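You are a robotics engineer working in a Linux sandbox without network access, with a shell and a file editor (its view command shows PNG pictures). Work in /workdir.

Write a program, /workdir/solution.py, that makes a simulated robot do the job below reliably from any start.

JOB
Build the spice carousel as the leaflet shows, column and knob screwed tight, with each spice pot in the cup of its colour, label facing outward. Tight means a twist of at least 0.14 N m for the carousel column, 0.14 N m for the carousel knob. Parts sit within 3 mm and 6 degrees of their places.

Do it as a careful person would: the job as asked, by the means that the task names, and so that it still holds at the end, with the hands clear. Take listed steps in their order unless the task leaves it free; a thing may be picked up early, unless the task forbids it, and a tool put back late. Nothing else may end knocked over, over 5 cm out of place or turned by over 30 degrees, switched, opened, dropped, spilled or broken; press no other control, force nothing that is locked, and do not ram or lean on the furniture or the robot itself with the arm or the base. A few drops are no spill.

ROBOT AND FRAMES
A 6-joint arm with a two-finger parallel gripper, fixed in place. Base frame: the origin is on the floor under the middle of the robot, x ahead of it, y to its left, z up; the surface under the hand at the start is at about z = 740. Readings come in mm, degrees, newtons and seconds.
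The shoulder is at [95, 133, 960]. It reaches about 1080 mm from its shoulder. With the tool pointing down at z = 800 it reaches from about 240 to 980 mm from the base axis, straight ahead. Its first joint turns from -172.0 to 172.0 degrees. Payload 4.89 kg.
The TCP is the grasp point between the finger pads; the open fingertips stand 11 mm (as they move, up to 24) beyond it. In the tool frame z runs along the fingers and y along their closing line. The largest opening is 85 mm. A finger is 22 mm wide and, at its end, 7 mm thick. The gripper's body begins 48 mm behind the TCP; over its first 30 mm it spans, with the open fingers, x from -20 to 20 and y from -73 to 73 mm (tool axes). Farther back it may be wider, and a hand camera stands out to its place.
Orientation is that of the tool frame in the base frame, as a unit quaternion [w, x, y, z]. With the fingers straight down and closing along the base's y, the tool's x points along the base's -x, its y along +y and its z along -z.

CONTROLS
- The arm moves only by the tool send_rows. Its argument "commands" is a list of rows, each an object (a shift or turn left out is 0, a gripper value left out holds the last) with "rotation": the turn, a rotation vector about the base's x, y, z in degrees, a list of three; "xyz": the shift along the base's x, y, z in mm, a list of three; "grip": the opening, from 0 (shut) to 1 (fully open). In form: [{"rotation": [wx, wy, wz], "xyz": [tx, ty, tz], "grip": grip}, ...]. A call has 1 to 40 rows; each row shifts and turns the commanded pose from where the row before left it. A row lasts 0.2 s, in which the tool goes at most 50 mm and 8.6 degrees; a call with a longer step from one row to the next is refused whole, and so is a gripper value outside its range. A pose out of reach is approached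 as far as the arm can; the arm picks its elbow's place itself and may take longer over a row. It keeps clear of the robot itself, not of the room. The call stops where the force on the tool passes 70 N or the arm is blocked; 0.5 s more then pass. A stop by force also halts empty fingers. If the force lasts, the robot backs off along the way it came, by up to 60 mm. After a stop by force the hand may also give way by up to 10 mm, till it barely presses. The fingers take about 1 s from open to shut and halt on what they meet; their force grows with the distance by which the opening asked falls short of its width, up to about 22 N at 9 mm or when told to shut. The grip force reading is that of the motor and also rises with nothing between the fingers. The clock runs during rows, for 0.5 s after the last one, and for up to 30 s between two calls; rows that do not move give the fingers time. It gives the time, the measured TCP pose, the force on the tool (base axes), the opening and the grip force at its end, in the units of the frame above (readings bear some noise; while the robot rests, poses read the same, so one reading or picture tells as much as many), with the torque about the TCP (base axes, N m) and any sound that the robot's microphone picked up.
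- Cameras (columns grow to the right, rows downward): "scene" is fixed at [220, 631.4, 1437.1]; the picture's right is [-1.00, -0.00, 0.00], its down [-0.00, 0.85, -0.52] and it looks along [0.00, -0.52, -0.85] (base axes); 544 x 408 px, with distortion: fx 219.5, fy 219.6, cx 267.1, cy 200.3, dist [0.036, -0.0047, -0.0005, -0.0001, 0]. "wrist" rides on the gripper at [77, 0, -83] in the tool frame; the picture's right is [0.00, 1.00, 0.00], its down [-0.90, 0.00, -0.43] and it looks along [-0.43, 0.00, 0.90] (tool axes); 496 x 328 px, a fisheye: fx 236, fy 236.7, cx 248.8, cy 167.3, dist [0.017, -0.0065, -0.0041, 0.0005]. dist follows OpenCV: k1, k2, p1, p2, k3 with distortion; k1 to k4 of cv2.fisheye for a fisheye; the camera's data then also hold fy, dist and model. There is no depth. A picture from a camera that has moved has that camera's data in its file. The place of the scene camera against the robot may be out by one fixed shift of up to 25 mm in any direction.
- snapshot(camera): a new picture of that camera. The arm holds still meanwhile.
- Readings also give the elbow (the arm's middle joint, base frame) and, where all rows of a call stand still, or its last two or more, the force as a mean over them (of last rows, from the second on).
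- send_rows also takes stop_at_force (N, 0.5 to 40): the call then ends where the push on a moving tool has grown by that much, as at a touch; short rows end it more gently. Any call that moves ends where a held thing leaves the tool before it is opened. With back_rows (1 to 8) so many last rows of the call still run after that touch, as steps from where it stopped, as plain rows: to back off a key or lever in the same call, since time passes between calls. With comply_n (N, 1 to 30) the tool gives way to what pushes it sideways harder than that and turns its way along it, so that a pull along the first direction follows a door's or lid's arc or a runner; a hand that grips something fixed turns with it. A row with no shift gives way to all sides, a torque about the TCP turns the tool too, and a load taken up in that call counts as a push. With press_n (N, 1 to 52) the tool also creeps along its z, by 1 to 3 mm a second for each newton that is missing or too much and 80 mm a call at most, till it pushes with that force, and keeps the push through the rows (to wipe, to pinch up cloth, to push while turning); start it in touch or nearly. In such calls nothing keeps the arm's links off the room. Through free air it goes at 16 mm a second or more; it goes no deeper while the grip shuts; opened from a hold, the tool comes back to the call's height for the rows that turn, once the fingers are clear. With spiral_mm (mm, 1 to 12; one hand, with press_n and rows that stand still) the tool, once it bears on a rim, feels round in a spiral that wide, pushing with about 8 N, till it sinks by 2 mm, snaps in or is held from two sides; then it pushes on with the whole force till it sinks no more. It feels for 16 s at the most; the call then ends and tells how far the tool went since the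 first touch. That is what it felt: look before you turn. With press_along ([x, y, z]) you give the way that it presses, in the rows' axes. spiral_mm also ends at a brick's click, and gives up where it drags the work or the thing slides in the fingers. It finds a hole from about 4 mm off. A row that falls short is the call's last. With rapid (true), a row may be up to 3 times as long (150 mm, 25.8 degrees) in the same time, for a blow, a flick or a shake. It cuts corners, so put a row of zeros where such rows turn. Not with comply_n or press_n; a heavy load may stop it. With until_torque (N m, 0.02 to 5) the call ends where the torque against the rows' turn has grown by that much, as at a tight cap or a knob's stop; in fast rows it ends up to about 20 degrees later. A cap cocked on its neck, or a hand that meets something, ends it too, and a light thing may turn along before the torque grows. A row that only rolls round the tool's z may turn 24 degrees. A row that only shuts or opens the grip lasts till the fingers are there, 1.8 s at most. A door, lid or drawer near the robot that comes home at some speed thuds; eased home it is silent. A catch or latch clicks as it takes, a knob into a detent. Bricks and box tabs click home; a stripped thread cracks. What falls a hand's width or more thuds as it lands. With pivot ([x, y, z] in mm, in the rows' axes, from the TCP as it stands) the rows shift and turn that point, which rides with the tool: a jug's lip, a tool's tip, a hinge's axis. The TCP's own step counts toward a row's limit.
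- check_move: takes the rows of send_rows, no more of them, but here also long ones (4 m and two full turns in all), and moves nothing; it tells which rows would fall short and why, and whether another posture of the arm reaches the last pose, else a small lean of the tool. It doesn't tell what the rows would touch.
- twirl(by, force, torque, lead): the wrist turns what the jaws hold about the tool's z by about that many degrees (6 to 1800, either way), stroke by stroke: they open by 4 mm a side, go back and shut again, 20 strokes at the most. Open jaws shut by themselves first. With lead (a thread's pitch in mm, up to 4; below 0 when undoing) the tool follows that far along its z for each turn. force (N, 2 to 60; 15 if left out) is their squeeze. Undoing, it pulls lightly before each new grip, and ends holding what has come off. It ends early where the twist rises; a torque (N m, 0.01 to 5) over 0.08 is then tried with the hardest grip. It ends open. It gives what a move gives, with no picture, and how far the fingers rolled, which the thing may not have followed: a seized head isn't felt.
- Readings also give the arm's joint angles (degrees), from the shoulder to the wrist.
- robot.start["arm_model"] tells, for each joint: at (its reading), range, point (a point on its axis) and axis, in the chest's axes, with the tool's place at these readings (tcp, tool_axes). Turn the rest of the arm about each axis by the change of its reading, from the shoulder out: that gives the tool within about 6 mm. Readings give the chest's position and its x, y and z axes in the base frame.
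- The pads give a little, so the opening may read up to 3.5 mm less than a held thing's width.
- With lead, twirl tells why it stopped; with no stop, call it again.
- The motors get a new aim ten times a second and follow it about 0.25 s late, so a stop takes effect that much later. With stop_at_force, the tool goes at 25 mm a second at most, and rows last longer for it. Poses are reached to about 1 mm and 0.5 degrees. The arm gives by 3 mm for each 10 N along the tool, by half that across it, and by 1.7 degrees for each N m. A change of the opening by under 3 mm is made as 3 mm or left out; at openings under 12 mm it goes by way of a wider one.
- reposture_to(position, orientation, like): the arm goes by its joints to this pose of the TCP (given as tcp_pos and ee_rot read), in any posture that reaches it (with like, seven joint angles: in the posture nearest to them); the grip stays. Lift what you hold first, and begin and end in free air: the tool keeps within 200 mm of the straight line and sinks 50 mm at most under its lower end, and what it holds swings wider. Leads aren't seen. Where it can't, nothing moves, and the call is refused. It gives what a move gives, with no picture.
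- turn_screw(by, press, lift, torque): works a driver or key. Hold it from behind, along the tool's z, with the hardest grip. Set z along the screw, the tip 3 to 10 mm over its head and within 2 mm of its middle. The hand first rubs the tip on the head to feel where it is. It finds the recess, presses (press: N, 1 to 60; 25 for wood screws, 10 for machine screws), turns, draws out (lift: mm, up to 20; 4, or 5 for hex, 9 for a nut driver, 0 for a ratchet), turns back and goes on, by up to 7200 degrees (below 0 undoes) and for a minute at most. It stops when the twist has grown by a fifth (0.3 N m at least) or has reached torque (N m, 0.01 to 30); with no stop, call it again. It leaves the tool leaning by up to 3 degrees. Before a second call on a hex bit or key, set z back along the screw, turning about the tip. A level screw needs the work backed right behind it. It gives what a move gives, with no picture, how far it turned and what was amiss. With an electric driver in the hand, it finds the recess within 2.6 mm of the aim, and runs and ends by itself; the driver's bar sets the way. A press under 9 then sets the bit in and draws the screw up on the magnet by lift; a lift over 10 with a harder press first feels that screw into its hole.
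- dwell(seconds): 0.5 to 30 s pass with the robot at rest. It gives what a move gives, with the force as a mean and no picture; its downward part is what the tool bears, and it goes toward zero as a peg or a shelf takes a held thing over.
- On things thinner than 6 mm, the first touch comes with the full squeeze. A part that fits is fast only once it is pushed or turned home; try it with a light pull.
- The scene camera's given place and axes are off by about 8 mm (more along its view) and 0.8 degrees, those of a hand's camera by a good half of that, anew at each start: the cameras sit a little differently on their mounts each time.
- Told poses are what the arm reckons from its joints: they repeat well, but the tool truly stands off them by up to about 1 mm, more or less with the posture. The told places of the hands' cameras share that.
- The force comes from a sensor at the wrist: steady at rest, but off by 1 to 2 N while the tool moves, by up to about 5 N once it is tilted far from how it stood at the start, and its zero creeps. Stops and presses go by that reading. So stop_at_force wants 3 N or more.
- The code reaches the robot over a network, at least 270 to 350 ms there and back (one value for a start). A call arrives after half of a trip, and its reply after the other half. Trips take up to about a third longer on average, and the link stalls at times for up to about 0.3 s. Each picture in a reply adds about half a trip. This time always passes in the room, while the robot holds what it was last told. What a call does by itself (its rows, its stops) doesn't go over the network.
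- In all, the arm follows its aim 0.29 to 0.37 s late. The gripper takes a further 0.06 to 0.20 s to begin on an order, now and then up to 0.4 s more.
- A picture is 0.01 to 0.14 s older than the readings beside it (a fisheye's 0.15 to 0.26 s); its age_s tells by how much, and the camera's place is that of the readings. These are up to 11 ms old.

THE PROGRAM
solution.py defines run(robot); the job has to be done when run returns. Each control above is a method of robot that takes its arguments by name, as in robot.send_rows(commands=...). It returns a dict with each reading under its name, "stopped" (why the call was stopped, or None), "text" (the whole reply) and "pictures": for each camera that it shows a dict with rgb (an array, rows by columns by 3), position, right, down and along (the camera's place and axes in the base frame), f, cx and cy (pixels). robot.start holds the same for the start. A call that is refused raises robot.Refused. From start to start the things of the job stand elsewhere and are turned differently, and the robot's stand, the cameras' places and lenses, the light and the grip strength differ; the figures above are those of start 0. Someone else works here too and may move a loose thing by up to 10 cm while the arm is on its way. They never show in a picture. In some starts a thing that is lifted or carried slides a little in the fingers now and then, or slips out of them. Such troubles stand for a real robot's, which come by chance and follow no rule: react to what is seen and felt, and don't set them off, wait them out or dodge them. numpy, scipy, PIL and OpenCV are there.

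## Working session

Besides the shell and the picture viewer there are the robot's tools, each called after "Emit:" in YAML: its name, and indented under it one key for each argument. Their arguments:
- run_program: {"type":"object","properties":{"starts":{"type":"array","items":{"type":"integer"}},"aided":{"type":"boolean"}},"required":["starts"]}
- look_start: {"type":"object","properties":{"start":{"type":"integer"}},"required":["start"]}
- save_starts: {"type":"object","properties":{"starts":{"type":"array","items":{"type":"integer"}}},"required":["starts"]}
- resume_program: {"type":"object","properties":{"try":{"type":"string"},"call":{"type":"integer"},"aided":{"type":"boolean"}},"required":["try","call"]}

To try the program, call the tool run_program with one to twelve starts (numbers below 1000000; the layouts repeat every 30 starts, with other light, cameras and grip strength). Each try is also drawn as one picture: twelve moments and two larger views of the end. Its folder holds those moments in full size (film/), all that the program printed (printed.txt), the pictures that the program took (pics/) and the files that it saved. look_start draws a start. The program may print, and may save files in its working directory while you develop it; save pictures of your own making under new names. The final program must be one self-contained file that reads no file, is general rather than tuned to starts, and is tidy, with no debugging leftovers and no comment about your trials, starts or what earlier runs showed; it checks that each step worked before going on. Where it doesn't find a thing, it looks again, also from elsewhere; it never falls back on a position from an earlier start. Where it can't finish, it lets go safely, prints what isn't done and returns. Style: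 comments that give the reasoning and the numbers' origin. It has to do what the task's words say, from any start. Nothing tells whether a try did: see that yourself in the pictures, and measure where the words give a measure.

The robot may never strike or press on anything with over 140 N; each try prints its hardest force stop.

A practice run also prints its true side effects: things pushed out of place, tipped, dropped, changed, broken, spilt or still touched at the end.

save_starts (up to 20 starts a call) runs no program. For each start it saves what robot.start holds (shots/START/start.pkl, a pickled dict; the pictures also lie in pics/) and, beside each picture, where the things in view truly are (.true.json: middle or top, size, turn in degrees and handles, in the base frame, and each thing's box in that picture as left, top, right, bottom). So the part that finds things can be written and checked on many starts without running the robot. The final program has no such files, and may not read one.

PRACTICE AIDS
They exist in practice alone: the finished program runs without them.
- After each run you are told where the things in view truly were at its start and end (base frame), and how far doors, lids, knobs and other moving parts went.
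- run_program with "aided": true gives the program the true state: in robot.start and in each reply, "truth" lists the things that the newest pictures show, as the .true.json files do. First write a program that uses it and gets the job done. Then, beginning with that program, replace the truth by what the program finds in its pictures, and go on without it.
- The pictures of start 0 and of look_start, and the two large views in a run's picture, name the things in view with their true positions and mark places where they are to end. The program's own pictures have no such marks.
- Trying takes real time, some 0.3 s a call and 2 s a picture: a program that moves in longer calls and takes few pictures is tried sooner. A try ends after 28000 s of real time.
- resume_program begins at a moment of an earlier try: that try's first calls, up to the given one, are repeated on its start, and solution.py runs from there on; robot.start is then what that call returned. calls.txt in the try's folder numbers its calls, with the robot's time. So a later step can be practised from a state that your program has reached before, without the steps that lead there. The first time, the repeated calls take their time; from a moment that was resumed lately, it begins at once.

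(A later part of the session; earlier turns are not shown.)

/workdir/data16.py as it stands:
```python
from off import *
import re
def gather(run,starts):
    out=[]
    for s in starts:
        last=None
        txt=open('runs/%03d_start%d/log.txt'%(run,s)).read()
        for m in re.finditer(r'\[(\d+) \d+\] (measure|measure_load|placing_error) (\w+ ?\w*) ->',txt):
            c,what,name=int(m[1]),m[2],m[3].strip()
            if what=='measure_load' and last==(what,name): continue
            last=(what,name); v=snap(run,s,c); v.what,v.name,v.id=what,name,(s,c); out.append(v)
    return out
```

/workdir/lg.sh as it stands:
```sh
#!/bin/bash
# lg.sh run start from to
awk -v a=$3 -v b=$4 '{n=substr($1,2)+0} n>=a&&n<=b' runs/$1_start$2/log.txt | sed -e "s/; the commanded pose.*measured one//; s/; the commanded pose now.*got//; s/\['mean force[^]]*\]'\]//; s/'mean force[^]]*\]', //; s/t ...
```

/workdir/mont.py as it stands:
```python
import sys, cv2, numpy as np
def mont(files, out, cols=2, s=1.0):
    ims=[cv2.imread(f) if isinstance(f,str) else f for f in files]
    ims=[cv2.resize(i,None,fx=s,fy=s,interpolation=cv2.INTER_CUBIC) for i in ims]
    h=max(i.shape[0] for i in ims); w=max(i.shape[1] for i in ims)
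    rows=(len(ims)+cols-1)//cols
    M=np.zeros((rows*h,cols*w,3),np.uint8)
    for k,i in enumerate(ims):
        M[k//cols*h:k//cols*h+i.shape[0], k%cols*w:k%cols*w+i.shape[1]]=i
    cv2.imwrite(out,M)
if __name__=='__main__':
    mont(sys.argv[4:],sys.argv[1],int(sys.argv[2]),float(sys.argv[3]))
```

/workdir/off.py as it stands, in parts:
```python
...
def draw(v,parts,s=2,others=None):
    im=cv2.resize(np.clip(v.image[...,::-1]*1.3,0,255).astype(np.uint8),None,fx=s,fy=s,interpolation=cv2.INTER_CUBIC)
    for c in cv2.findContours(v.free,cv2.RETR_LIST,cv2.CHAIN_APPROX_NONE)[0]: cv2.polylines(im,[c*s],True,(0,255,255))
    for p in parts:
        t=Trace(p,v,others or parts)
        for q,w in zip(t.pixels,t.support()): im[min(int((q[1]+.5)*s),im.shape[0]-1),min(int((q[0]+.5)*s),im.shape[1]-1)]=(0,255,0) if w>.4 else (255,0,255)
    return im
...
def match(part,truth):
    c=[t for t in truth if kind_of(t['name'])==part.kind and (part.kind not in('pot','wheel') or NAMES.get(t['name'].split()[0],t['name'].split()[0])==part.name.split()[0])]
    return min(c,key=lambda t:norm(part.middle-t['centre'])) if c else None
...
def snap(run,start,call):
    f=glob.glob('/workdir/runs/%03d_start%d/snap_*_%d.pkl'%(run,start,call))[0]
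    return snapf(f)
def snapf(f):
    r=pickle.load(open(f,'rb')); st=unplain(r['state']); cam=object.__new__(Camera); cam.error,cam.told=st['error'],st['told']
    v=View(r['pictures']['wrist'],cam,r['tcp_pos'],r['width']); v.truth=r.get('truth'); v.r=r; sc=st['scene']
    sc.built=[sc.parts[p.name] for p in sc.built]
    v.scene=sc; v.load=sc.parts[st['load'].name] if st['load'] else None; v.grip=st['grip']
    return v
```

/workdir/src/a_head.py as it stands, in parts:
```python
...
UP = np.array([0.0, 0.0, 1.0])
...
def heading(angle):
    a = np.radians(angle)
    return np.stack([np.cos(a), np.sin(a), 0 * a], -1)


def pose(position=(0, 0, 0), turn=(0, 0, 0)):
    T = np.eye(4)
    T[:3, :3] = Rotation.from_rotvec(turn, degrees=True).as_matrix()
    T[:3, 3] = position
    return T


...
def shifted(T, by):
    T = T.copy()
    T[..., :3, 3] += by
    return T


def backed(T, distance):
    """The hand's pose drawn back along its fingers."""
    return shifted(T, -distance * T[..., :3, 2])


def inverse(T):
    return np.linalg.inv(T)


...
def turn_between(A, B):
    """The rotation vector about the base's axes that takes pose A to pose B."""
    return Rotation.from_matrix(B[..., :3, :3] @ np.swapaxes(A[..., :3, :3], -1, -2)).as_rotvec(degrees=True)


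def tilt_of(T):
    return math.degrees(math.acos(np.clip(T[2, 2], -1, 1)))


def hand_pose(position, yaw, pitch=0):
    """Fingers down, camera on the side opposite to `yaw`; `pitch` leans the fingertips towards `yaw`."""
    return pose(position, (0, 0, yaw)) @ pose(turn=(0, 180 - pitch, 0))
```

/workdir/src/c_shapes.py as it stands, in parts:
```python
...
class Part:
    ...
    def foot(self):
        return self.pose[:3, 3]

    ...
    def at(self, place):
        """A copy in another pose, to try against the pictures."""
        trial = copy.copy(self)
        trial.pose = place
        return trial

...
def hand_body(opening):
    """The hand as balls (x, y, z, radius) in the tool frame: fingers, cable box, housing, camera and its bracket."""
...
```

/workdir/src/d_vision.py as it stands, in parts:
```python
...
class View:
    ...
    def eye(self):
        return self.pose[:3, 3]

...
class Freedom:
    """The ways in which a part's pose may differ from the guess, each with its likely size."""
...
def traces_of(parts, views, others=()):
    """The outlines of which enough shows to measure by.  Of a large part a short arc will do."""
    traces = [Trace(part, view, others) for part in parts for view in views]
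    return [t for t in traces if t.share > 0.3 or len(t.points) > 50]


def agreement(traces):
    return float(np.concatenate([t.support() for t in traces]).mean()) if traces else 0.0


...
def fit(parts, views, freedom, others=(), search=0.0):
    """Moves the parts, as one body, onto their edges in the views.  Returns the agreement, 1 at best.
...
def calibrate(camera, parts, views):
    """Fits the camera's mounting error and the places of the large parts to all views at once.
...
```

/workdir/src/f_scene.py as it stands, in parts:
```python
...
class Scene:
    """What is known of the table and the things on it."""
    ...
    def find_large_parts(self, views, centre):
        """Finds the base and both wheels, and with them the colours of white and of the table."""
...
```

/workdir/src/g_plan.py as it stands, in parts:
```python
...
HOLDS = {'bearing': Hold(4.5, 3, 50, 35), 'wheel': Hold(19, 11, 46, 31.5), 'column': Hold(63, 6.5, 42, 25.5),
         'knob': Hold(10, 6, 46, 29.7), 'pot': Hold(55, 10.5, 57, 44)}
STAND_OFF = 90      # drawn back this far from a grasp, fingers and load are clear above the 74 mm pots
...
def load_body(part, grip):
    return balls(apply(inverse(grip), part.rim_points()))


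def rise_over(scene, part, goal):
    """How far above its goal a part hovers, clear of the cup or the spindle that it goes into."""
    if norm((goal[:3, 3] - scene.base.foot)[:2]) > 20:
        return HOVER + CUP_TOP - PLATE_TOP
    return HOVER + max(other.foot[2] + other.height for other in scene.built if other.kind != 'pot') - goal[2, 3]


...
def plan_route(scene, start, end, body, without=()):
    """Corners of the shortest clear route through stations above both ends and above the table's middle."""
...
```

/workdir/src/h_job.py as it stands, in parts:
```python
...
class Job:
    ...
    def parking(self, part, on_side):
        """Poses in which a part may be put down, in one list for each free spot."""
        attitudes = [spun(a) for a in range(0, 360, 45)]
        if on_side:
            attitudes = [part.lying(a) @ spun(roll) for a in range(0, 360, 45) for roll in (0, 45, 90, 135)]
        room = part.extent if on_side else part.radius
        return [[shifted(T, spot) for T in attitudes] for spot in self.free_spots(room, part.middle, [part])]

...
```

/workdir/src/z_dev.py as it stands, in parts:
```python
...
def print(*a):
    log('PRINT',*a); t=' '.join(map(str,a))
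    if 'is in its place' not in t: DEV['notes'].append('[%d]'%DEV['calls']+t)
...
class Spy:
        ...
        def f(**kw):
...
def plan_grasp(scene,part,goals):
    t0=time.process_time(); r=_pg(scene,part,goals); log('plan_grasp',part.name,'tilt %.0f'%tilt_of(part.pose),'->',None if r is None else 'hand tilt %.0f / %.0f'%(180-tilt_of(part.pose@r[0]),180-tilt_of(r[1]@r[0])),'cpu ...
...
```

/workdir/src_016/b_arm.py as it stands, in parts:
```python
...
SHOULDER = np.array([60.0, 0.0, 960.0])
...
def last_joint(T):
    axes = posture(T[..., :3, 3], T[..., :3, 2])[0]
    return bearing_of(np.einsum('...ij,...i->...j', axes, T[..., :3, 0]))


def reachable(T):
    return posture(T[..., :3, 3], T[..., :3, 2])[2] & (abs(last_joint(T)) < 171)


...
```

```bash
cd /workdir && cat > t.py <<'E'
from off import *
def job_from(v):
    j=object.__new__(Job); j.scene=v.scene; j.load=None; return j
for s,c,name in ((44,219,'orange pot'),(51,110,'yellow pot'),(47,148,'second bearing'),(47,202,'knob')):
    fs=sorted(glob.glob('runs/016_start%d/snap_*.pkl'%s)); f=[f for f in fs if int(f.split('_')[-1][:-4])<=c][-1]
    v=snapf(f); j=job_from(v); sc=v.scene; p=sc.parts[name]
    t=match(p,v.truth)
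    if v.load is p or p in sc.built: print('in hand/built',s,c)
    t0=time.time(); plan=plan_grasp(sc,p,j.goals(p)); print(s,c,name,p.foot.round(),'plan',plan is not None,'%.1f s'%(time.time()-t0))
    if plan is None:
        for goals in j.parking(p,False):
            plan=plan_grasp(sc,p,goals); print(' parking',goals[0][:3,3].round(),plan is not None)
            if plan: break
    if plan:
        grip,goal=plan; pick=p.pose@grip; print('  lean',180-tilt_of(pick),'roll',last_joint(pick),last_joint(goal@grip))
        body=hand_body(HOLDS[p.kind].opening); t0=time.time()
        r=plan_route(sc,v.tool,backed(pick,STAND_OFF),body); print('  to',[T[:3,3].round().tolist() for T in r],'%.1f'%(time.time()-t0))
        body=np.concatenate([hand_body(HOLDS[p.kind].width),load_body(p,grip)]);t0=time.time()
        r=plan_route(sc,backed(pick,STAND_OFF),shifted(goal@grip,UP*rise_over(sc,p,goal)),body,[p]); print('  carry',[T[:3,3].round().tolist() for T in r],'%.1f'%(time.time()-t0))
E
time python3 t.py
```

```text
44 219 orange pot [633. -65. 740.] plan True 0.2 s
  lean 8.537736562175269e-07 roll 21.387308470144486 7.23565574018898
  to [[633.0, -65.0, 897.0]] 0.0
  carry [[515.0, 198.0, 985.0], [461.0, 327.0, 985.0]] 0.1
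51 110 yellow pot [682. -23. 740.] plan True 0.2 s
  lean 0.0 roll 135.50965776105267 95.97384695599997
  to [[682.0, -23.0, 897.0]] 0.1
  carry [[460.0, 544.0, 1041.0], [460.0, 544.0, 875.0]] 0.5
47 148 second bearing [906. 227. 739.] plan True 0.6 s
  lean 0.0 roll -23.77011547629744 -9.895783803223523
  to [[555.0, 506.0, 936.0], [906.0, 227.0, 855.0]] 0.1
  carry [[561.0, 442.0, 967.0]] 0.0
47 202 knob [510. 326. 739.] plan True 0.6 s
  lean 25.00000000000003 roll -9.123578674885708 -10.874319522571275
  to [[470.0, 303.0, 849.0]] 0.0
  carry [[470.0, 303.0, 892.0], [556.0, 436.0, 969.0]] 0.0
real	0m2.943s
user	0m3.040s
sys	0m0.076s
```

Emit:
run_program:
  starts: [52,53,54]
  aided: true

```text
start 52: the program ran to its end; ended at 37 s after 19 calls; force stops 0; side effects: none; picture: runs/020_start52/film.png
truly, at the start (base frame, mm): carousel base middle [456.0, 407.0, 773.0], turned -45.0 degrees; thrust bearing middle [334.0, 678.0, 744.0], turned 38.0 degrees; black carousel wheel middle [223.0, 456.0, 755.0], turned -63.0 degrees; chilli pot middle [287.0, 791.0, 777.0], turned 127.0 degrees; curry pot middle [695.0, 161.0, 777.0], turned 64.0 degrees; pepper pot middle [404.0, 575.0, 777.0], turned -68.0 degrees; salt pot middle [751.0, 243.0, 777.0], turned -170.0 degrees; thrust bearing middle [682.0, 290.0, 744.0], turned 63.0 degrees; white carousel wheel middle [494.0, 197.0, 755.0], turned -25.0 degrees; five spice pot middle [675.0, 55.0, 777.0], turned -136.0 degrees; garlic pot middle [96.0, 701.0, 777.0], turned -120.0 degrees; cumin pot middle [375.0, 743.0, 777.0], turned 111.0 degrees; ginger pot middle [828.0, 173.0, 777.0], turned 123.0 degrees; carousel column middle [603.0, 368.0, 801.0], turned -49.0 degrees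; carousel knob middle [188.0, 657.0, 758.0], turned -3.0 degrees
truly, at the end (base frame, mm): carousel base middle [456.0, 407.0, 773.0], turned -45.0 degrees; thrust bearing middle [334.0, 678.0, 744.0], turned 38.0 degrees; black carousel wheel middle [223.0, 456.0, 755.0], turned -63.0 degrees; chilli pot middle [287.0, 791.0, 777.0], turned 127.0 degrees; curry pot middle [695.0, 161.0, 777.0], turned 64.0 degrees; pepper pot middle [404.0, 575.0, 777.0], turned -68.0 degrees; salt pot middle [751.0, 243.0, 777.0], turned -170.0 degrees; thrust bearing middle [682.0, 290.0, 744.0], turned 63.0 degrees; white carousel wheel middle [494.0, 197.0, 755.0], turned -25.0 degrees; five spice pot middle [675.0, 55.0, 777.0], turned -136.0 degrees; garlic pot middle [96.0, 701.0, 777.0], turned -120.0 degrees; cumin pot middle [375.0, 743.0, 777.0], turned 111.0 degrees; ginger pot middle [828.0, 173.0, 777.0], turned 123.0 degrees; carousel column middle [603.0, 368.0, 801.0], turned -49.0 degrees; carousel knob middle [188.0, 657.0, 758.0], turned -3.0 degrees
 r238.1 z0; red e428.4 label-170 z0 tilt0; yellow e280.6 label37 z0 tilt0; green e177.0 label175 z0 tilt0; blue e394.0 label-17 z0 tilt0; thrust bearing r254.5 z0; white carousel wheel r213.4 z0; orange e382.5 label-111 z0 tilt0; purple e529.0 label175 z0 tilt0; teal e296.9 label-44 z0 tilt0; pink e505.0 label-122 z0 tilt0; carousel column r152.1 z0; carousel knob r366.5 z0 seen 14 worst label 175

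start 53: the program ran to its end; ended at 1037 s after 311 calls; force stops 0; side effects: none; picture: runs/020_start53/film.png
truly, at the start (base frame, mm): carousel base middle [491.0, 442.0, 773.0], turned -45.0 degrees; thrust bearing middle [155.0, 717.0, 744.0], turned 42.0 degrees; black carousel wheel middle [281.0, 479.0, 755.0], turned -65.0 degrees; chilli pot middle [301.0, 827.0, 777.0], turned 8.0 degrees; curry pot middle [776.0, 298.0, 777.0], turned 15.0 degrees; pepper pot middle [413.0, 638.0, 777.0], turned -132.0 degrees; salt pot middle [672.0, -9.0, 777.0], turned 2.0 degrees; thrust bearing middle [636.0, 57.0, 744.0], turned -121.0 degrees; white carousel wheel middle [529.0, 232.0, 755.0], turned -25.0 degrees; five spice pot middle [866.0, 342.0, 777.0], turned -121.0 degrees; garlic pot middle [152.0, 596.0, 777.0], turned 155.0 degrees; cumin pot middle [337.0, 680.0, 777.0], turned -113.0 degrees; ginger pot middle [707.0, 112.0, 777.0], turned 155.0 degrees; carousel column middle [689.0, 400.0, 801.0], turned -67.0 degrees; carousel knob middle [468.0, 579.0, 758.0], turned -56.0 degrees
truly, at the end (base frame, mm): black carousel wheel middle [492.0, 441.0, 778.0], turned -82.0 degrees; chilli pot middle [427.0, 432.0, 804.0], turned -83.0 degrees; salt pot middle [483.0, 507.0, 804.0], turned -175.0 degrees; white carousel wheel middle [492.0, 442.0, 889.0], turned -80.0 degrees; five spice pot middle [426.0, 431.0, 915.0], turned -80.0 degrees; garlic pot middle [503.0, 378.0, 915.0], turned 11.0 degrees; cumin pot middle [556.0, 454.0, 915.0], turned 100.0 degrees; ginger pot middle [479.0, 507.0, 915.0], turned -170.0 degrees; carousel knob middle [492.0, 442.0, 923.0], turned 4.0 degrees; leaflet middle [655.0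, 651.0, 873.0], turned -38.0 degrees
[236]regrip pink pot 12/0 [236]At the pink pot: the carousel is not where it was. [239]regrip pink pot 9/24 [243]At the pink pot: the pink pot did not get down to the table. [245]regrip pink pot 6/3 [251]At the pink pot: the pink pot does not rest where it was put. [309]The carousel is built. GOOD seen 9 worst label 3

start 54: the program ran to its end; ended at 556 s after 185 calls; force stops 0; side effects: none; picture: runs/020_start54/film.png
truly, at the start (base frame, mm): carousel base middle [421.0, 442.0, 773.0], turned -45.0 degrees; thrust bearing middle [132.0, 646.0, 744.0], turned 83.0 degrees; black carousel wheel middle [211.0, 479.0, 755.0], turned -65.0 degrees; chilli pot middle [297.0, 708.0, 777.0], turned 121.0 degrees; curry pot middle [692.0, 135.0, 777.0], turned 140.0 degrees; pepper pot middle [79.0, 734.0, 777.0], turned -42.0 degrees; salt pot middle [669.0, 267.0, 777.0], turned 147.0 degrees; thrust bearing middle [808.0, 262.0, 744.0], turned -91.0 degrees; white carousel wheel middle [476.0, 210.0, 755.0], turned -24.0 degrees; five spice pot middle [733.0, 217.0, 777.0], turned -159.0 degrees; garlic pot middle [7.0, 669.0, 777.0], turned 175.0 degrees; cumin pot middle [204.0, 724.0, 777.0], turned 78.0 degrees; ginger pot middle [675.0, 61.0, 777.0], turned -128.0 degrees; carousel column middle [592.0, 362.0, 801.0], turned -69.0 degrees; carousel knob middle [362.0, 558.0, 758.0], turned -71.0 degrees
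truly, at the end (base frame, mm): black carousel wheel middle [421.0, 442.0, 778.0], turned -81.0 degrees; chilli pot middle [356.0, 433.0, 804.0], turned -80.0 degrees; salt pot middle [411.0, 507.0, 804.0], turned -172.0 degrees; white carousel wheel middle [421.0, 442.0, 889.0], turned -81.0 degrees; five spice pot middle [733.0, 217.0, 777.0], turned -159.0 degrees; garlic pot middle [7.0, 669.0, 777.0], turned 175.0 degrees; cumin pot middle [204.0, 724.0, 777.0], turned 78.0 degrees; ginger pot middle [675.0, 61.0, 777.0], turned -128.0 degrees; carousel knob middle [421.0, 442.0, 931.0], turned -79.0 degrees; leaflet middle [599.0, 582.0, 873.0], turned -36.0 degrees
[183]Not done, because the knob does not screw home. Still to be mounted: knob, orange pot, teal pot, purple pot, pink pot. BAD orange e434.0 label-78 z0 tilt0; purple e515.2 label166 z0 tilt0; teal e391.7 label-21 z0 tilt0; pink e518.6 label43 z0 tilt0; carousel knob r0.0 z173 seen 10 worst label 166
```

```bash
cd /workdir && cat runs/020_start52/log.txt | cut -c1-250 | head -60 | grep -v "send_rows\|snap"; echo; ./lg.sh 020 54 168 186; echo; ./lg.sh 020 53 228 262
```

```text
[15 32] PRINT Looking around: the base has moved.
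[16 35] PRINT Looking around: the arm stopped on its way (out of reach).
[17 36] PRINT Looking around: the arm stopped on its way (out of reach).
[17 36] PRINT Not done, because the parts were not all found. Still to be mounted: everything.
[19 36] [{'name': 'carousel base', 'centre': [456.0, 407.0, 773.0], 'size': [160.0, 160.0, 66.0], 'yaw': -45.0, 'tilt': 0, 'foot_top_z': [740.0, 806.0]}, {'name': 'thrust bearing', 'centre': [334.0, 678.0, 744.0], 'size': [36.0, 34.0, 9.0], 'yaw': 38
[19 36] ['[15]Looking around: the base has moved.', '[16]Looking around: the arm stopped on its way (out of reach).', '[17]Looking around: the arm stopped on its way (out of reach).', '[17]Not done, because the parts were not all found. Still to be m

[168 512] rows 14 [317.8, 573.5, 848.8] F [-0.9, 0.3, -0.6] Tz -0.01 w 46.5 
[169 512] measure knob -> True true [362, 558, 758] yaw -71 tilt 0 | est-true [0.4, -0.3, -0.1] dyaw 161 tilt 0 
[170 514] rows 4 [338.7, 566.7, 803.5] F [-0.4, 0.2, -0.1] Tz -0.01 w 46.5 
[171 517] rows 11 {'stop_at_force': 5} [354.8, 560.4, 767] F [-0.5, 0.2, -0.3] Tz 0 w 46.5 
[172 519] rows 2 [354.7, 560.5, 767.1] F [-0.6, 0.3, 0.1] Tz 0 w 30 
[173 522] rows 8 [318.3, 574.2, 849.2] F [-0.1, 0.2, -1.1] Tz -0.02 w 30 
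[174 526] rows 12 [414.5, 442.6, 969.4] F [-0.8, 0.2, -0.7] Tz -0.02 w 30 
[175 528] rows 2 [411.3, 444.2, 969.1] F [-0.2, 0.4, -0.7] Tz -0.03 w 30 
[176 528] measure_load knob -> true [419, 443, 960] yaw -63 tilt 0 | est-true [0.2, -0.4, 0.1] dyaw 161.4 tilt 0.2 
[176 528] track_carousel -> True true [421, 442, 889] yaw -81 tilt 0 | est-true [-0.3, -0.3, -0.5] dyaw -0.4 tilt 0.3
[177 531] rows 3 [412.3, 443.1, 950.4] F [-0.3, 0.4, -0.7] Tz -0.03 w 30 
[178 533] rows 11 {'stop_at_force': 4} [413.1, 443.5, 939.9] F [-0.8, 0.1, 0] Tz -0.01 w 30 @ 8: TOUCH 
[178 533] lower_onto knob -> True true [421, 442, 931] yaw -63 tilt 0 | est-true [-1.8, 0.6, 29.1] dyaw 161.4 tilt 0.2 
[179 548] MOVED carousel knob [421, 442, 931] -63 -> [421, 442, 931] -79 tilt 0
[179 548] twirl 0 {'by': 1800, 'force': 20, 'torque': 0.28, 'lead': 1.25} [413.1, 443.9, 940.6] F [-0.5, 0.2, -0.6] Tz -0.01 w 45.5 the twist at the wrist rose to the torque asked for ['fingers rolled: 9', 'strokes:
[179 548] screw_tight knob -> False true [421, 442, 931] yaw -79 tilt 0 | est-true [-0.3, -0.3, -8.1] dyaw 177.5 tilt 0 
[180 549] rows 2 [413.1, 443.9, 940.6] F [-0.6, 0.2, -0.4] Tz -0.01 w 45.5 
[181 551] rows 6 [377.3, 453, 1022.3] F [-0.3, 0.2, -1.2] Tz -0.02 w 45.5 
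[182 552] rows 2 [377.3, 452.9, 1022.4] F [-0.4, 0, -1.2] Tz 0 w 45.5 
[183 554] rows 5 [357.1, 457.8, 1067.9] F [-0.3, 0.3, -0.9] Tz -0.04 w 45.5 
[183 554] PRINT Not done, because the knob does not screw home. Still to be mounted: knob, orange pot, teal pot, purple pot, pink pot.
[185 554] [{'name': 'black carousel wheel', 'centre': [421, 442, 778], 'size': [194, 194, 30], 'yaw': -81, 'tilt': 0, 'foot_top_z': [763, 793]}, {'name': 'chilli pot', 'centre': [356, 433, 804], 'size': [44, 44, 74]
[185 554] ['[183]Not done, because the knob does not screw home. Still to be mounted: knob, orange pot, teal pot, purple pot, pink pot.', 'BAD orange e434 label-78 z0 tilt0; purple e515.2 label166 z0 tilt0; teal e39

[228 836] rows 2 [708.8, 113, 897] F [-0.3, 1, -0.4] Tz -0.02 w 57.6 
[229 836] measure pink pot -> True true [707, 112, 777] yaw 155 tilt 0 | est-true [0.3, -0.5, -0.2] dyaw -0.9 tilt 0 
[230 838] rows 4 [707.9, 112.2, 841.5] F [0.4, 0.8, -0.5] Tz -0.02 w 57.6 
[231 842] rows 10 {'stop_at_force': 5} [707.8, 112.1, 806.6] F [-0.6, -0.1, 0.2] Tz 0 w 57.6 
[232 844] rows 2 [707.8, 112.2, 806.8] F [-0.3, 0, 0.3] Tz 0 w 44 
[233 846] rows 8 [707.7, 112.4, 897.1] F [-0.1, 1.1, -0.6] Tz -0.02 w 41.2 
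[234 852] MOVED cumin pot [556, 454, 915] 100 -> [558, 450, 916] 100 tilt 2
[234 852] MOVED carousel knob [492, 442, 923] 4 -> [493, 438, 925] 4 tilt 2
[234 852] rows 23 [476.5, 511.8, 989.3] F [-7.7, 9.3, 7] Tz -0.4 w 42.4 
[235 854] MOVED pepper pot [558, 450, 805] 98 -> [559, 447, 808] 98 tilt 4
[235 854] MOVED salt pot [483, 506, 807] -175 -> [484, 503, 812] -175 tilt 4
[235 854] MOVED white carousel wheel [493, 439, 891] -79 -> [494, 432, 893] -79 tilt 5
[235 854] MOVED five spice pot [427, 426, 917] -80 -> [429, 418, 919] -80 tilt 5
[235 854] MOVED garlic pot [505, 373, 915] 11 -> [507, 365, 913] 11 tilt 5
[235 854] MOVED cumin pot [558, 450, 916] 100 -> [559, 441, 919] 100 tilt 5
[235 854] MOVED carousel column [492, 439, 857] -57 -> [494, 434, 860] -57 tilt 4
[235 854] MOVED carousel knob [493, 438, 925] 4 -> [495, 430, 927] 4 tilt 4
[235 854] rows 2 [479, 507.8, 984] F [-7.4, 8.1, 3.9] Tz -0.4 w 42.4 
[236 854] measure_load pink pot -> true [491, 482, 951] yaw -166 tilt 69 | est-true [-12.2, 25.1, -8.7] dyaw -3.6 tilt 0.3 
[236 854] REGRIP [-0.08, 0.29, -11.88] [-0.07, 0.19, -0]
[236 854] track_carousel -> False true [494, 432, 893] yaw -79 tilt 5 | est-true [-2.8, 10.6, -4.4] dyaw -0.4 tilt 0.5
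[236 854] PRINT At the pink pot: the carousel is not where it was.
[237 858] MOVED carousel base [492, 440, 777] -45 -> [492, 442, 773] -45 tilt 0
[237 858] MOVED black carousel wheel [493, 439, 782] -82 -> [492, 441, 778] -82 tilt 0
[237 858] MOVED chilli pot [428, 428, 809] -83 -> [427, 432, 804] -83 tilt 0
[237 858] MOVED curry pot [502, 372, 804] 9 -> [501, 376, 804] 9 tilt 0
[237 858] MOVED pepper pot [559, 447, 808] 98 -> [558, 451, 804] 98 tilt 0
[237 858] MOVED salt pot [484, 503, 812] -175 -> [483, 507, 804] -175 tilt 0
[237 858] MOVED white carousel wheel [494, 432, 893] -79 -> [492, 442, 889] -80 tilt 0
[237 858] MOVED five spice pot [429, 418, 919] -80 -> [426, 431, 915] -79 tilt 0
[237 858] MOVED garlic pot [507, 365, 913] 11 -> [503, 378, 915] 11 tilt 0
[237 858] MOVED cumin pot [559, 441, 919] 100 -> [556, 454, 915] 100 tilt 0
[237 858] MOVED carousel column [494, 434, 860] -57 -> [492, 442, 856] -57 tilt 0
[237 858] MOVED carousel knob [495, 430, 927] 4 -> [492, 442, 923] 4 tilt 0
[237 858] rows 11 [393.3, 600.2, 897.5] F [-0.1, 0.3, -0.4] Tz -0.01 w 42.4 
[238 859] rows 2 [392.2, 603.3, 898] F [0.1, 1.1, -1] Tz -0.02 w 42.4 
[239 859] measure_load pink pot -> true [399, 576, 864] yaw -177 tilt 67 | est-true [-3.9, 19.5, -5.5] dyaw -5 tilt 23.8 
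[239 859] REGRIP [-8.85, -0.27, 2.27] [8.12, -22.52, 0.01]
[240 862] rows 5 [394, 594.9, 896.4] F [0.9, -0.2, -1.2] Tz 0.02 w 42.4 
[241 866] rows 16 {'stop_at_force': 5} [393.6, 595.1, 824.3] F [0.8, -0.2, -0.3] Tz 0.02 w 42.4 
[242 868] rows 10 {'stop_at_force': 4} [393.5, 595, 822.3] F [0.1, -0.4, -0.1] Tz -0.03 w 42 @ 4: TOUCH 
[243 870] rows 4 [393.3, 594.6, 852.8] F [0.8, 0.1, -1.1] Tz 0.01 w 42 
[243 870] PRINT At the pink pot: the pink pot did not get down to the table.
[244 874] rows 15 [399.5, 605.9, 896.2] F [0.5, 0, -1] Tz -0.03 w 42 
[245 874] measure_load pink pot -> true [412, 607, 854] yaw -96 tilt 44 | est-true [-19, -3.4, -3.7] dyaw 5.6 tilt 2.6 
[245 874] REGRIP [1.77, -0.08, -5.82] [0.93, -2.57, 0]
[246 876] rows 2 [399.4, 606.1, 902.5] F [0.4, -1, -0.9] Tz -0.09 w 42 
[247 880] rows 16 {'stop_at_force': 5} [399.9, 606.5, 830.2] F [0.5, 0.1, -0.1] Tz -0.01 w 42 
[248 882] rows 9 {'stop_at_force': 4} [399.9, 606.2, 822.9] F [0.4, 0.2, 0.2] Tz 0.01 w 42 @ 6: TOUCH 
[249 884] MOVED ginger pot [411, 607, 781] -96 -> [399, 585, 762] -73 tilt 90
[249 884] rows 2 [399.8, 606.2, 822.9] F [0.4, 0.3, 0.6] Tz 0.01 w 56.8 
[250 886] rows 6 [437.7, 619.1, 904.3] F [0.2, -0.3, -0.8] Tz -0.04 w 56.8 
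[251 886] measure pink pot -> False true [399, 585, 762] yaw -73 tilt 90 | est-true [-7.8, 17.8, 14.8] dyaw -17 tilt 0 
[251 886] PRINT At the pink pot: the pink pot does not rest where it was put.
[252 888] rows 2 [437.5, 619.1, 904.2] F [-0.2, 0.1, -0.7] Tz -0.02 w 56.8 
[253 891] rows 7 [474.5, 632.2, 985.1] F [-0.2, 0.2, -0.5] Tz -0.01 w 56.8 
[254 893] rows 7 [491.4, 442.2, 1063.6] F [0.1, 1.6, -0.8] Tz -0.02 w 84.8 
[255 893] track_carousel -> True true [492, 442, 889] yaw -80 tilt 0 | est-true [-0.6, 0.7, -0.4] dyaw 0.4 tilt 0.5
[256 896] rows 7 [342.8, 652.8, 1030] F [0.5, 0.9, 0.1] Tz -0.01 w 84.8 
[258 900] rows 9 [440.4, 552.8, 1030.5] F [-0.7, 1.4, -0.5] Tz -0.03 w 84.8 
[259 900] measure pink pot -> False true [399, 585, 762] yaw -73 tilt 90 | est-true [-7.8, 17.8, 14.8] dyaw -17 tilt 0 
[259 900] find_upright pink pot -> False true [399, 585, 762] yaw -73 tilt 90 | est-true [-7.8, 17.8, 14.8] dyaw -17 tilt 0 
[259 900] settle pink pot at [415.17, 590.75, 740.03] agree 0.77 true [399, 585, 762] yaw -73 tilt 90 | est-true [0.3, 0.7, 0] dyaw 0.9 tilt 90
[259 900] settle pink pot at [457.17, 710.75, 740.03] agree 0.04 true [399, 585, 762] yaw -73 tilt 90 | est-true [69.5, 111.2, 0] dyaw 125.1 tilt 90
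[259 900] settle pink pot at [481.17, 737.75, 740.03] agree -0.03 true [399, 585, 762] yaw -73 tilt 90 | est-true [70.1, 137.6, 14.8] dyaw 163 tilt 0
[259 900] settle pink pot at [376.17, 578.75, 740.03] agree 0.77 true [399, 585, 762] yaw -73 tilt 90 | est-true [0.3, 0.8, 0] dyaw 0.9 tilt 90
[259 900] settle pink pot at [508.17, 761.75, 740.03] agree -0.05 true [399, 585, 762] yaw -73 tilt 90 | est-true [113.1, 185, 0] dyaw 132.9 tilt 90
[259 900] settle pink pot at [559.17, 833.75, 740.03] agree 0.1 true [399, 585, 762] yaw -73 tilt 90 | est-true [177.2, 240, 14.8] dyaw 163 tilt 0
[259 900] settle pink pot at [546.42, 442.64, 877.63] agree 0.36 true [399, 585, 762] yaw -73 tilt 90 | est-true [148.2, -124.9, 148.1] dyaw 163.1 tilt 179.9
[259 900] settle pink pot at [530.31, 481.53, 877.63] agree 0.43 true [399, 585, 762] yaw -73 tilt 90 | est-true [98.8, -75.5, 130.6] dyaw -23.6 tilt 80.6
[259 900] settle pink pot at [491.42, 497.64, 877.63] agree 0.44 true [399, 585, 762] yaw -73 tilt 90 | est-true [96.7, -73.7, 137.6] dyaw -12.2 tilt 90
[259 900] settle pink pot at [452.53, 481.53, 877.63] agree 0.01 true [399, 585, 762] yaw -73 tilt 90 | est-true [53.2, -80.6, 137.6] dyaw -2.5 tilt 90
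[259 900] settle pink pot at [436.42, 442.64, 877.63] agree 0.43 true [399, 585, 762] yaw -73 tilt 90 | est-true [22.9, -148.1, 152.4] dyaw 163 tilt 180
[259 900] settle pink pot at [452.53, 403.75, 877.63] agree 0.43 true [399, 585, 762] yaw -73 tilt 90 | est-true [26.7, -152.6, 152.5] dyaw 163.1 tilt 5.5
[259 900] settle pink pot at [491.42, 387.64, 877.63] agree 0.25 true [399, 585, 762] yaw -73 tilt 90 | est-true [93.3, -196.9, 152.4] dyaw 163 tilt 180
[259 900] settle pink pot at [530.31, 403.75, 877.63] agree 0.5 true [399, 585, 762] yaw -73 tilt 90 | est-true [105.1, -208.1, 152.4] dyaw 163 tilt 180
[259 900] settle pink pot at [546.42, 442.64, 893.63] agree 0.37 true [399, 585, 762] yaw -73 tilt 90 | est-true [138.7, -120.5, 168.4] dyaw 163 tilt 0
[259 900] settle pink pot at [530.31, 481.53, 893.63] agree 0.37 true [399, 585, 762] yaw -73 tilt 90 | est-true [138.7, -120.6, 168.4] dyaw 163 tilt 0
[259 900] settle pink pot at [491.42, 497.64, 893.63] agree 0.34 true [399, 585, 762] yaw -73 tilt 90 | est-true [80.6, -86.7, 153.6] dyaw -56.1 tilt 90
[259 900] settle pink pot at [452.53, 481.53, 893.63] agree 0.34 true [399, 585, 762] yaw -73 tilt 90 | est-true [80.5, -86.8, 153.6] dyaw -56.2 tilt 90
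[259 900] settle pink pot at [436.42, 442.64, 893.63] agree 0.36 true [399, 585, 762] yaw -73 tilt 90 | est-true [19.9, -140.8, 168.4] dyaw 163 tilt 180
[259 900] settle pink pot at [452.53, 403.75, 893.63] agree 0.18 true [399, 585, 762] yaw -73 tilt 90 | est-true [88.5, -190, 171.1] dyaw 163.4 tilt 170
[259 900] settle pink pot at [491.42, 387.64, 893.63] agree 0.21 true [399, 585, 762] yaw -73 tilt 90 | est-true [93, -195.1, 165.3] dyaw 163.1 tilt 5.5
[259 900] settle pink pot at [530.31, 403.75, 893.63] agree 0.12 true [399, 585, 762] yaw -73 tilt 90 | est-true [107.7, -209.7, 153.6] dyaw 117.8 tilt 90
[260 918] rows 11 [367.7, 617.8, 907.4] F [-1, 0.9, -0.3] Tz -0.01 w 84.8 
[262 923] rows 15 [368.1, 554.5, 907.3] F [0.7, 1.3, 0.6] Tz -0.03 w 84.8 
```

```bash
cd /workdir && ./lg.sh 020 52 0 17 200 | head -20; cat > t.py <<'E'
from off import *
fs=sorted(glob.glob('runs/020_start52/snap_*.pkl'))
V=[snapf(f) for f in fs[:7]]
cam=V[0].camera
for v in V: v.camera=cam
cam.error=np.eye(4)
sc=Scene(); sc.find_large_parts(V[:3],SHOULDER+520*heading(45)); large=list(sc.parts.values())
print([(p.name,p.foot.round(),round(p.agreement,2)) for p in large])
calibrate(cam,large,V)
print(cam.error[:3,3],turn_between(np.eye(4),cam.error))
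for p in large: print(p.name,p.foot.round(1),[(round(t.share,2),round(agreement([t]),2)) for t in traces_of([p],V,large)])
ims=[draw(v,large,1) for v in V[1:7]]
cv2.imwrite('o.png',np.vstack([np.hstack(ims[:3]),np.hstack(ims[3:6])]))
E
python3 t.py
```

```text
[1 1] rows 2 [257.6, 463.7, 1055] F [-0.3, 0.6, 0.2] Tz 0.01 w 85.2 
[2 5] rows 13 [144.5, 482.9, 1054.7] F [0.4, -0.3, -0.2] Tz -0.01 w 85.2 
[4 8] rows 8 [406.8, 345.7, 1054.7] F [0.1, 0, -0.7] Tz 0 w 85.2 
[6 11] rows 8 [542.1, 84.9, 1054.9] F [0.1, 0.1, -0.1] Tz -0.01 w 85.2 
[8 18] rows 19 [113.7, 372, 930] F [0.1, 0.3, 0.3] Tz 0 w 85.2 
[10 25] rows 27 [113.9, 372, 930.1] F [0.5, -0.1, -0.5] Tz -0.02 w 85.2 
[12 30] rows 15 [101.4, 398.4, 915.6] F [-0.1, -0.3, -1.1] Tz -0.02 w 85.2 
[14 32] rows 5 [113.4, 370.8, 930.6] F [-0.1, -0.2, -0.6] Tz -0.01 w 85.2 
[15 32] PRINT Looking around: the base has moved.
[16 35] rows 4 [113.5, 371, 986.3] F [0.1, -0.4, -0.3] Tz -0.02 w 85.2 ["out of reach, approached as far as the arm can: row 2 (row 2: the arm would meet the robot's body; short by 27 mm and 0 degrees
[16 35] PRINT Looking around: the arm stopped on its way (out of reach).
[17 36] rows 3 [113.5, 371, 986.3] F [0.2, -0.1, -0.4] Tz -0.01 w 85.2 ["out of reach, approached as far as the arm can: row 1 (row 1: the arm would meet the robot's body; short by 34 mm and 0 degrees
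[17 36] PRINT Looking around: the arm stopped on its way (out of reach).
[17 36] PRINT Not done, because the parts were not all found. Still to be mounted: everything.
[('base', array([100., 276., 740.]), 0.6), ('black wheel', array([224., 448., 740.]), 0.63), ('white wheel', array([491., 187., 740.]), 0.61)]
[ 1.70075152  4.99638766 14.08219451] [ 0.09415572  0.19152051 -0.24652658]
base [ 99.5 282.9 740. ] [(np.float64(0.28), 0.51), (np.float64(0.98), 0.06), (np.float64(1.0), 0.1), (np.float64(0.37), 0.18), (np.float64(0.82), 0.1)]
black wheel [223.  456.9 740. ] [(np.float64(1.0), 0.91), (np.float64(1.0), 0.91), (np.float64(0.14), 0.9), (np.float64(0.96), 0.9), (np.float64(1.0), 0.9), (np.float64(1.0), 0.88), (np.float64(1.0), 0.88)]
white wheel [493.8 196.5 740. ] [(np.float64(0.32), 0.85), (np.float64(1.0), 0.88), (np.float64(1.0), 0.9), (np.float64(0.31), 0.81), (np.float64(0.76), 0.71), (np.float64(1.0), 0.76)]
```

View /workdir/o.png

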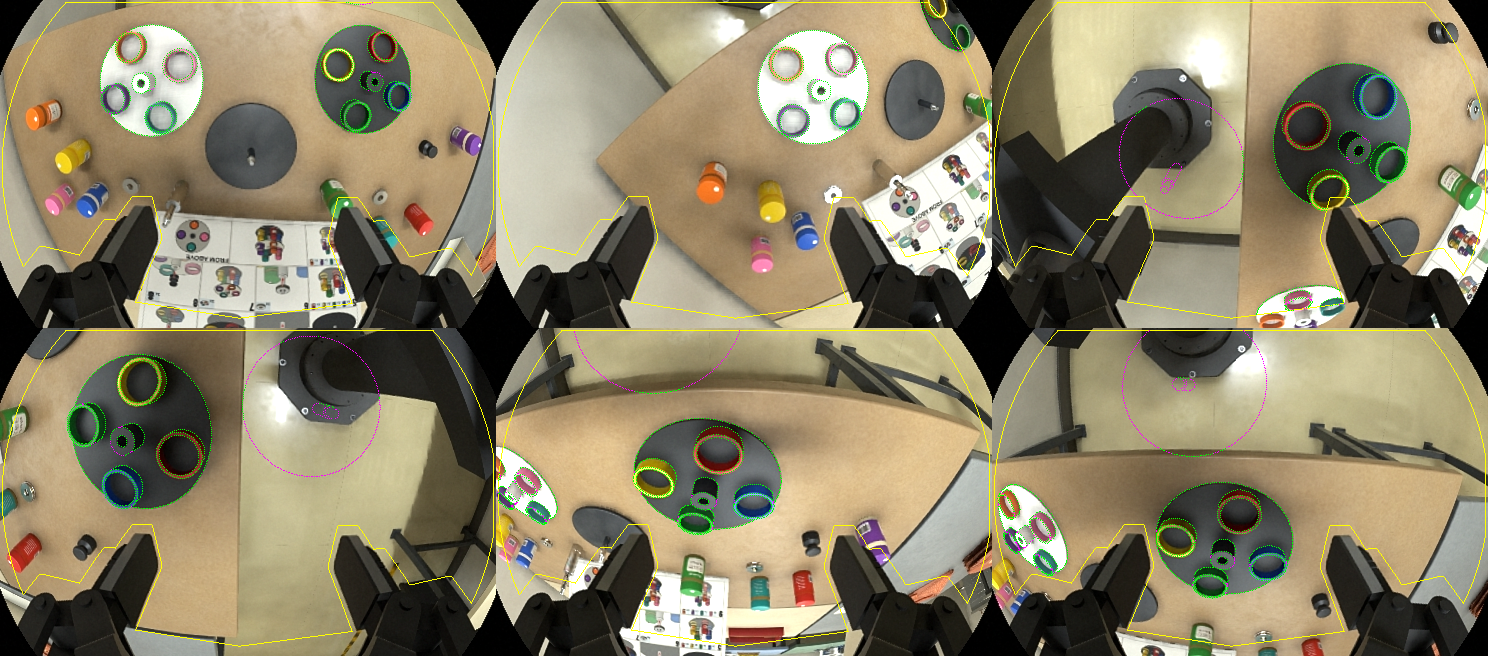

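```bash
cd /workdir && cat > t.py <<'E'
from off import *
ims=[]
for c in (229,236,239,245):
    v=snap(20,53,c); ims.append(draw(v,[],1))
    t=[t for t in v.truth if 'ginger' in t['name']][0]; print(c,t, v.tool[:3,3].round(), v.opening, (inverse(v.tool)@np.r_[t['centre'],1]).round(1), v.tool[:3,1].round(2))
cv2.imwrite('o.png',np.vstack([np.hstack(ims[:2]),np.hstack(ims[2:])]))
for z in (930,960,986,1010,1055): print(z,reachable(hand_pose([113.5,371,z],73)))
E
python3 t.py; ./lg.sh 020 53 262 311 | grep -v "settle\|rows" | cut -c1-180;  grep -h " w 4[0-3]" runs/016*/log.txt runs/020*/log.txt | grep "send_rows" | awk '{print $NF}' | sort | uniq -c | sort -k1nr | head -20
```

```text
229 {'name': 'ginger pot', 'centre': [707.0, 112.0, 777.0], 'size': [44.0, 44.0, 74.0], 'yaw': 155.0, 'tilt': 0, 'foot_top_z': [740.0, 814.0]} [709. 113. 897.] 57.6 [ -1.5  -1.9 120.    1. ] [ 1.   -0.08  0.  ]
236 {'name': 'ginger pot', 'centre': [491.0, 482.0, 951.0], 'size': [44.0, 44.0, 74.0], 'yaw': -166.0, 'tilt': 69, 'foot_top_z': [910.0, 992.0]} [479. 508. 984.] 42.4 [-28.1  -2.5  33.2   1. ] [ 0.86  0.5  -0.  ]
239 {'name': 'ginger pot', 'centre': [399.0, 576.0, 864.0], 'size': [44.0, 44.0, 74.0], 'yaw': -177.0, 'tilt': 67, 'foot_top_z': [822.0, 906.0]} [392. 603. 898.] 42.4 [-27.8  -2.9  34.2   1. ] [0.94 0.34 0.  ]
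245 {'name': 'ginger pot', 'centre': [412.0, 607.0, 854.0], 'size': [44.0, 44.0, 74.0], 'yaw': -96.0, 'tilt': 44, 'foot_top_z': [807.0, 901.0]} [400. 606. 896.] 42.0 [-28.   -3.   33.8   1. ] [-0.33  0.94 -0.  ]
930 True
960 False
986 False
1010 False
1055 False
[272 946] spot pink pot -> True true [399, 585, 762] yaw -73 tilt 90 | est-true [0.1, 0.6, 0] dyaw 0.8 tilt 90 
[272 946] recover -> 
[272 946] plan_grasp pink pot tilt 90 -> hand tilt 45 / 45
[275 954] measure pink pot -> True true [399, 585, 762] yaw -73 tilt 90 | est-true [-0.2, 0.5, 0] dyaw 0.6 tilt 90 
[283 977] measure_load pink pot -> true [391, 603, 858] yaw -23 tilt 0 | est-true [-0.4, -0.2, -0.3] dyaw 68 tilt 0.3 
[289 990] measure pink pot -> True true [391, 603, 777] yaw -23 tilt 0 | est-true [0.7, -0.7, -0.2] dyaw 1.5 tilt 0 
[289 990] shift pink pot -> true [391, 603, 777] yaw -23 tilt 0 | est-true [0.7, -0.7, -0.2] dyaw 1.5 tilt 0 
[291 994] track_carousel -> True true [492, 442, 889] yaw -80 tilt 0 | est-true [-0.4, 0.8, -0.4] dyaw 0.4 tilt 0.5
[291 994] plan_grasp pink pot tilt 0 -> hand tilt 0 / 0
[293 998] measure pink pot -> True true [391, 603, 777] yaw -23 tilt 0 | est-true [-0.4, 1, -0.2] dyaw 0.6 tilt 0 
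[300 1016] measure_load pink pot -> true [479, 508, 954] yaw -170 tilt 0 | est-true [0.3, -0.1, 0.3] dyaw 0.3 tilt 0.1 
[300 1016] track_carousel -> True true [492, 442, 889] yaw -80 tilt 0 | est-true [-0.5, 0.1, -0.4] dyaw 0.4 tilt 0.2
[302 1022] lower_onto pink pot -> True true [479, 507, 915] yaw -170 tilt 0 | est-true [0.3, 0.9, 39.3] dyaw 0.3 tilt 0.1 
[305 1026] track_carousel -> True true [492, 442, 889] yaw -80 tilt 0 | est-true [-0.7, 0.3, -0.4] dyaw 0.4 tilt 0.3
[305 1026] placing_error pink pot -> [0.17, -0.62] true [479, 507, 915] yaw -170 tilt 0 | est-true [0.3, 0, -0.4] dyaw -0.2 tilt 0.3 
[309 1035] track_carousel -> True true [492, 442, 889] yaw -80 tilt 0 | est-true [-0.6, 0.5, -0.4] dyaw 0.4 tilt 0.6
[309 1035] placing_error orange pot -> [1.54, -1.91] true [426, 431, 915] yaw -80 tilt 0 | est-true [0.5, -0.5, 0.6] dyaw -1.5 tilt 0.6 
[309 1035] placing_error teal pot -> [2.04, -1.6] true [556, 454, 915] yaw 100 tilt 0 | est-true [-0.5, 0, 0.1] dyaw -1.2 tilt 1.8 
[309 1035] placing_error purple pot -> [0.91, 2.5] true [503, 378, 915] yaw 11 tilt 0 | est-true [0, 0.1, 0.8] dyaw 1.9 tilt 0.7 
[309 1035] placing_error pink pot -> [1.25, -0.55] true [479, 507, 915] yaw -170 tilt 0 | est-true [0.2, 0.4, -0.1] dyaw -0.2 tilt 0.5 
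[309 1035] mount pink pot -> true [479, 507, 915] yaw -170 tilt 0 | est-true [0.2, 0.4, -0.1] dyaw -0.2 tilt 0.5 
[309 1035] PRINT The pink pot is in its place.
[309 1035] PRINT The carousel is built.
[311 1035] [{'name': 'black carousel wheel', 'centre': [492, 441, 778], 'size': [194, 194, 30], 'yaw': -82, 'tilt': 0, 'foot_top_z': [763, 793]}, {'name': 'chilli pot', 'centre': [
[311 1035] ['[236]regrip pink pot 12/0', '[236]At the pink pot: the carousel is not where it was.', '[239]regrip pink pot 9/24', '[243]At the pink pot: the pink pot did not get dow
     45 43.7
     38 43.6
     38 got
     24 43.5
     24 43.9
     15 42.4
     13 42.0
      9 42.5
      8 42.1
      3 -0.19]']
      3 -0.31]']
      3 41.7
      3 43.1
      2 -0.02]']
      2 -0.14]']
      2 -0.2]']
      2 -0.43]']
      2 -0.57]']
      2 -0.7]']
      2 0.02]']
```

View /workdir/o.png

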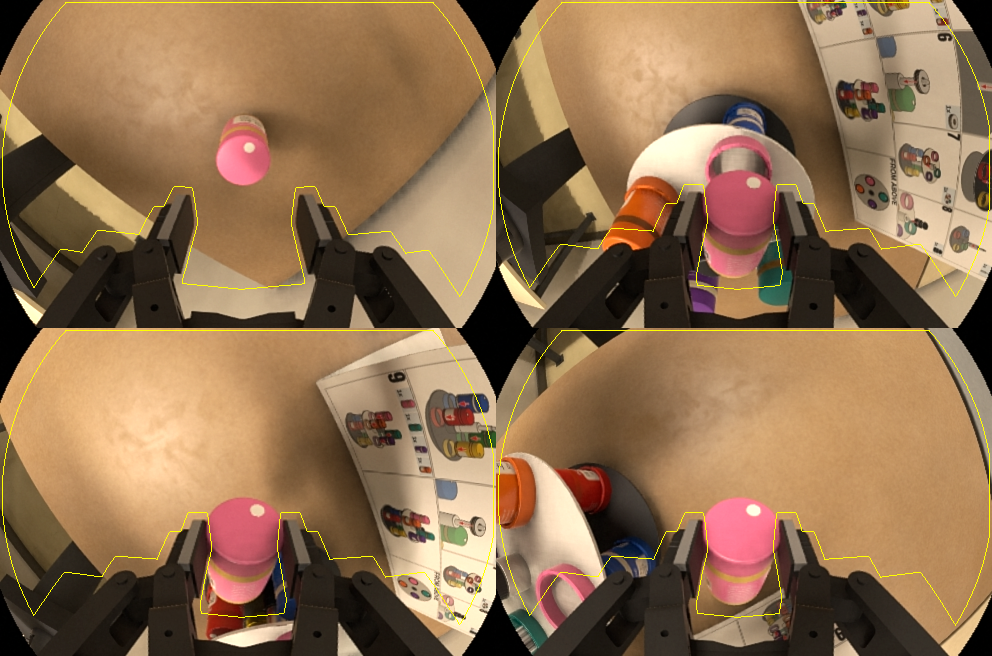

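```bash
cd /workdir && grep -h -B3 -A4 "left the\|SLIP\|leave" runs/016*/log.txt | cut -c1-260 | head -20; grep -h -i "left\|leaves\|slip" runs/010_start1/printed.txt | cut -c1-250 | head -5; cat > t.py <<'E'
from data16 import *
from collections import defaultdict
R=defaultdict(list)
for v in gather(16,range(40,52)):
    if v.what=='measure_load':
        p=v.load; k=p.at(v.tool@inverse(v.grip)); x,y,z=v.tool[:3,:3].T
        R[p.kind].append(round(fit([k],[v],Freedom([x/2,y/2,z/2],[y/2],k.middle)),2))
for k in R: print(k,sorted(R[k]))
E
python3 t.py
```

```text
[163 510]    send_rows 4  [622.5, 38.3, 843.2] F [-0.3, -0.4, -0.7] Tz 0.03 w 57.5  
[164 513]    send_rows 11 {'stop_at_force': 5} [622.0, 38.0, 806.1] F [0.1, -0.1, -0.3] Tz 0.02 w 57.5  
[165 516]    send_rows 2  [622.6, 38.3, 806.5] F [-0.3, -0.2, -1.0] Tz 0.01 w 44.1  ['mean force: [-0.16, -0.13, -0.82]']
[166 517] SLIP yellow pot true [623.0, 39.0, 777.0] yaw -51.0 tilt 0 | est-true [-0.5, -0.5, -0.9] dyaw -0.6 tilt 0.0
[166 517]    send_rows 8  [622.5, 38.3, 860.3] F [-0.1, -0.2, -1.1] Tz 0.0 w 18.1 stopped in row 5: the held thing left the tool; the commanded pose is now the measured one 
[166 517] PRINT yellow pot: the arm stopped on its way (stopped in row 5: the held thing left the tool; the commanded pose is now the measured one).
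[167 519]    send_rows 2  [622.5, 38.3, 860.2] F [-0.1, -0.4, -1.4] Tz 0.0 w 57.1  ['mean force: [-0.06, -0.34, -1.27]']
[168 521]    send_rows 3  [622.0, 38.3, 899.7] F [-0.2, -0.1, -1.5] Tz 0.01 w 57.1  
[169 523]    send_rows 6  [573.2, 88.1, 1009.0] F [0.2, -0.3, -0.8] Tz 0.01 w 85.3  ['mean force: [-0.39, 0.03, -0.39]']
[170 523]   snap 43
--
[354 1126]   snap 90
[355 1126]   snap 91
[355 1126] [{'name': 'carousel base', 'centre': [456.0, 477.0, 773.0], 'size': [160.0, 160.0, 66.0], 'yaw': -45.0, 'tilt': 0, 'foot_top_z': [740.0, 806.0]}, {'name': 'black carousel wheel', 'centre': [456.0, 477.0, 778.0], 'size': [194.0, 194.0, 30.0], 'yaw': 
[355 1126] ['[132]green pot: the green pot does not go home.', '[166]yellow pot: the arm stopped on its way (stopped in row 5: the held thing left the tool; the commanded pose is now the measured one).', '[208]blue pot: the blue pot does not go home.', '[287]o
STOP 405.6 [424.6, 580.6, 1000.3] F [0.4, 0.3, 0.4] T [-0.04, 0.08, 0.0] w 19.2 j7 -23.3 stopped in row 5: the held thing left the tool; the commande
STOP 434.6 [790.5, 44.1, 956.7] F [0.5, 0.3, 1.6] T [-0.04, 0.11, -0.02] w 0.0 j7 -7.1 stopped in row 5: the held thing left the tool; the commande
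bearing [0.78, 0.78, 0.83, 0.85, 0.85, 0.85, 0.85, 0.86, 0.86, 0.87, 0.87, 0.88, 0.88, 0.88, 0.89, 0.89, 0.9]
wheel [0.69, 0.78, 0.81, 0.81, 0.83, 0.83, 0.84, 0.84, 0.86, 0.87, 0.87, 0.87, 0.88, 0.88, 0.89, 0.89, 0.9]
column [0.52, 0.53, 0.56, 0.57, 0.58, 0.6, 0.61, 0.61, 0.62, 0.63, 0.65, 0.65]
pot [0.59, 0.71, 0.72, 0.73, 0.75, 0.75, 0.75, 0.78, 0.78, 0.8, 0.8, 0.8, 0.81, 0.81, 0.81, 0.81, 0.81, 0.82, 0.83, 0.83, 0.83, 0.83, 0.83, 0.83, 0.83, 0.84, 0.84, 0.84, 0.85, 0.86, 0.87, 0.87, 0.88, 0.88, 0.88, 0.88, 0.9, 0.9, 0.91]
knob [0.44, 0.46, 0.46, 0.52, 0.55]
```

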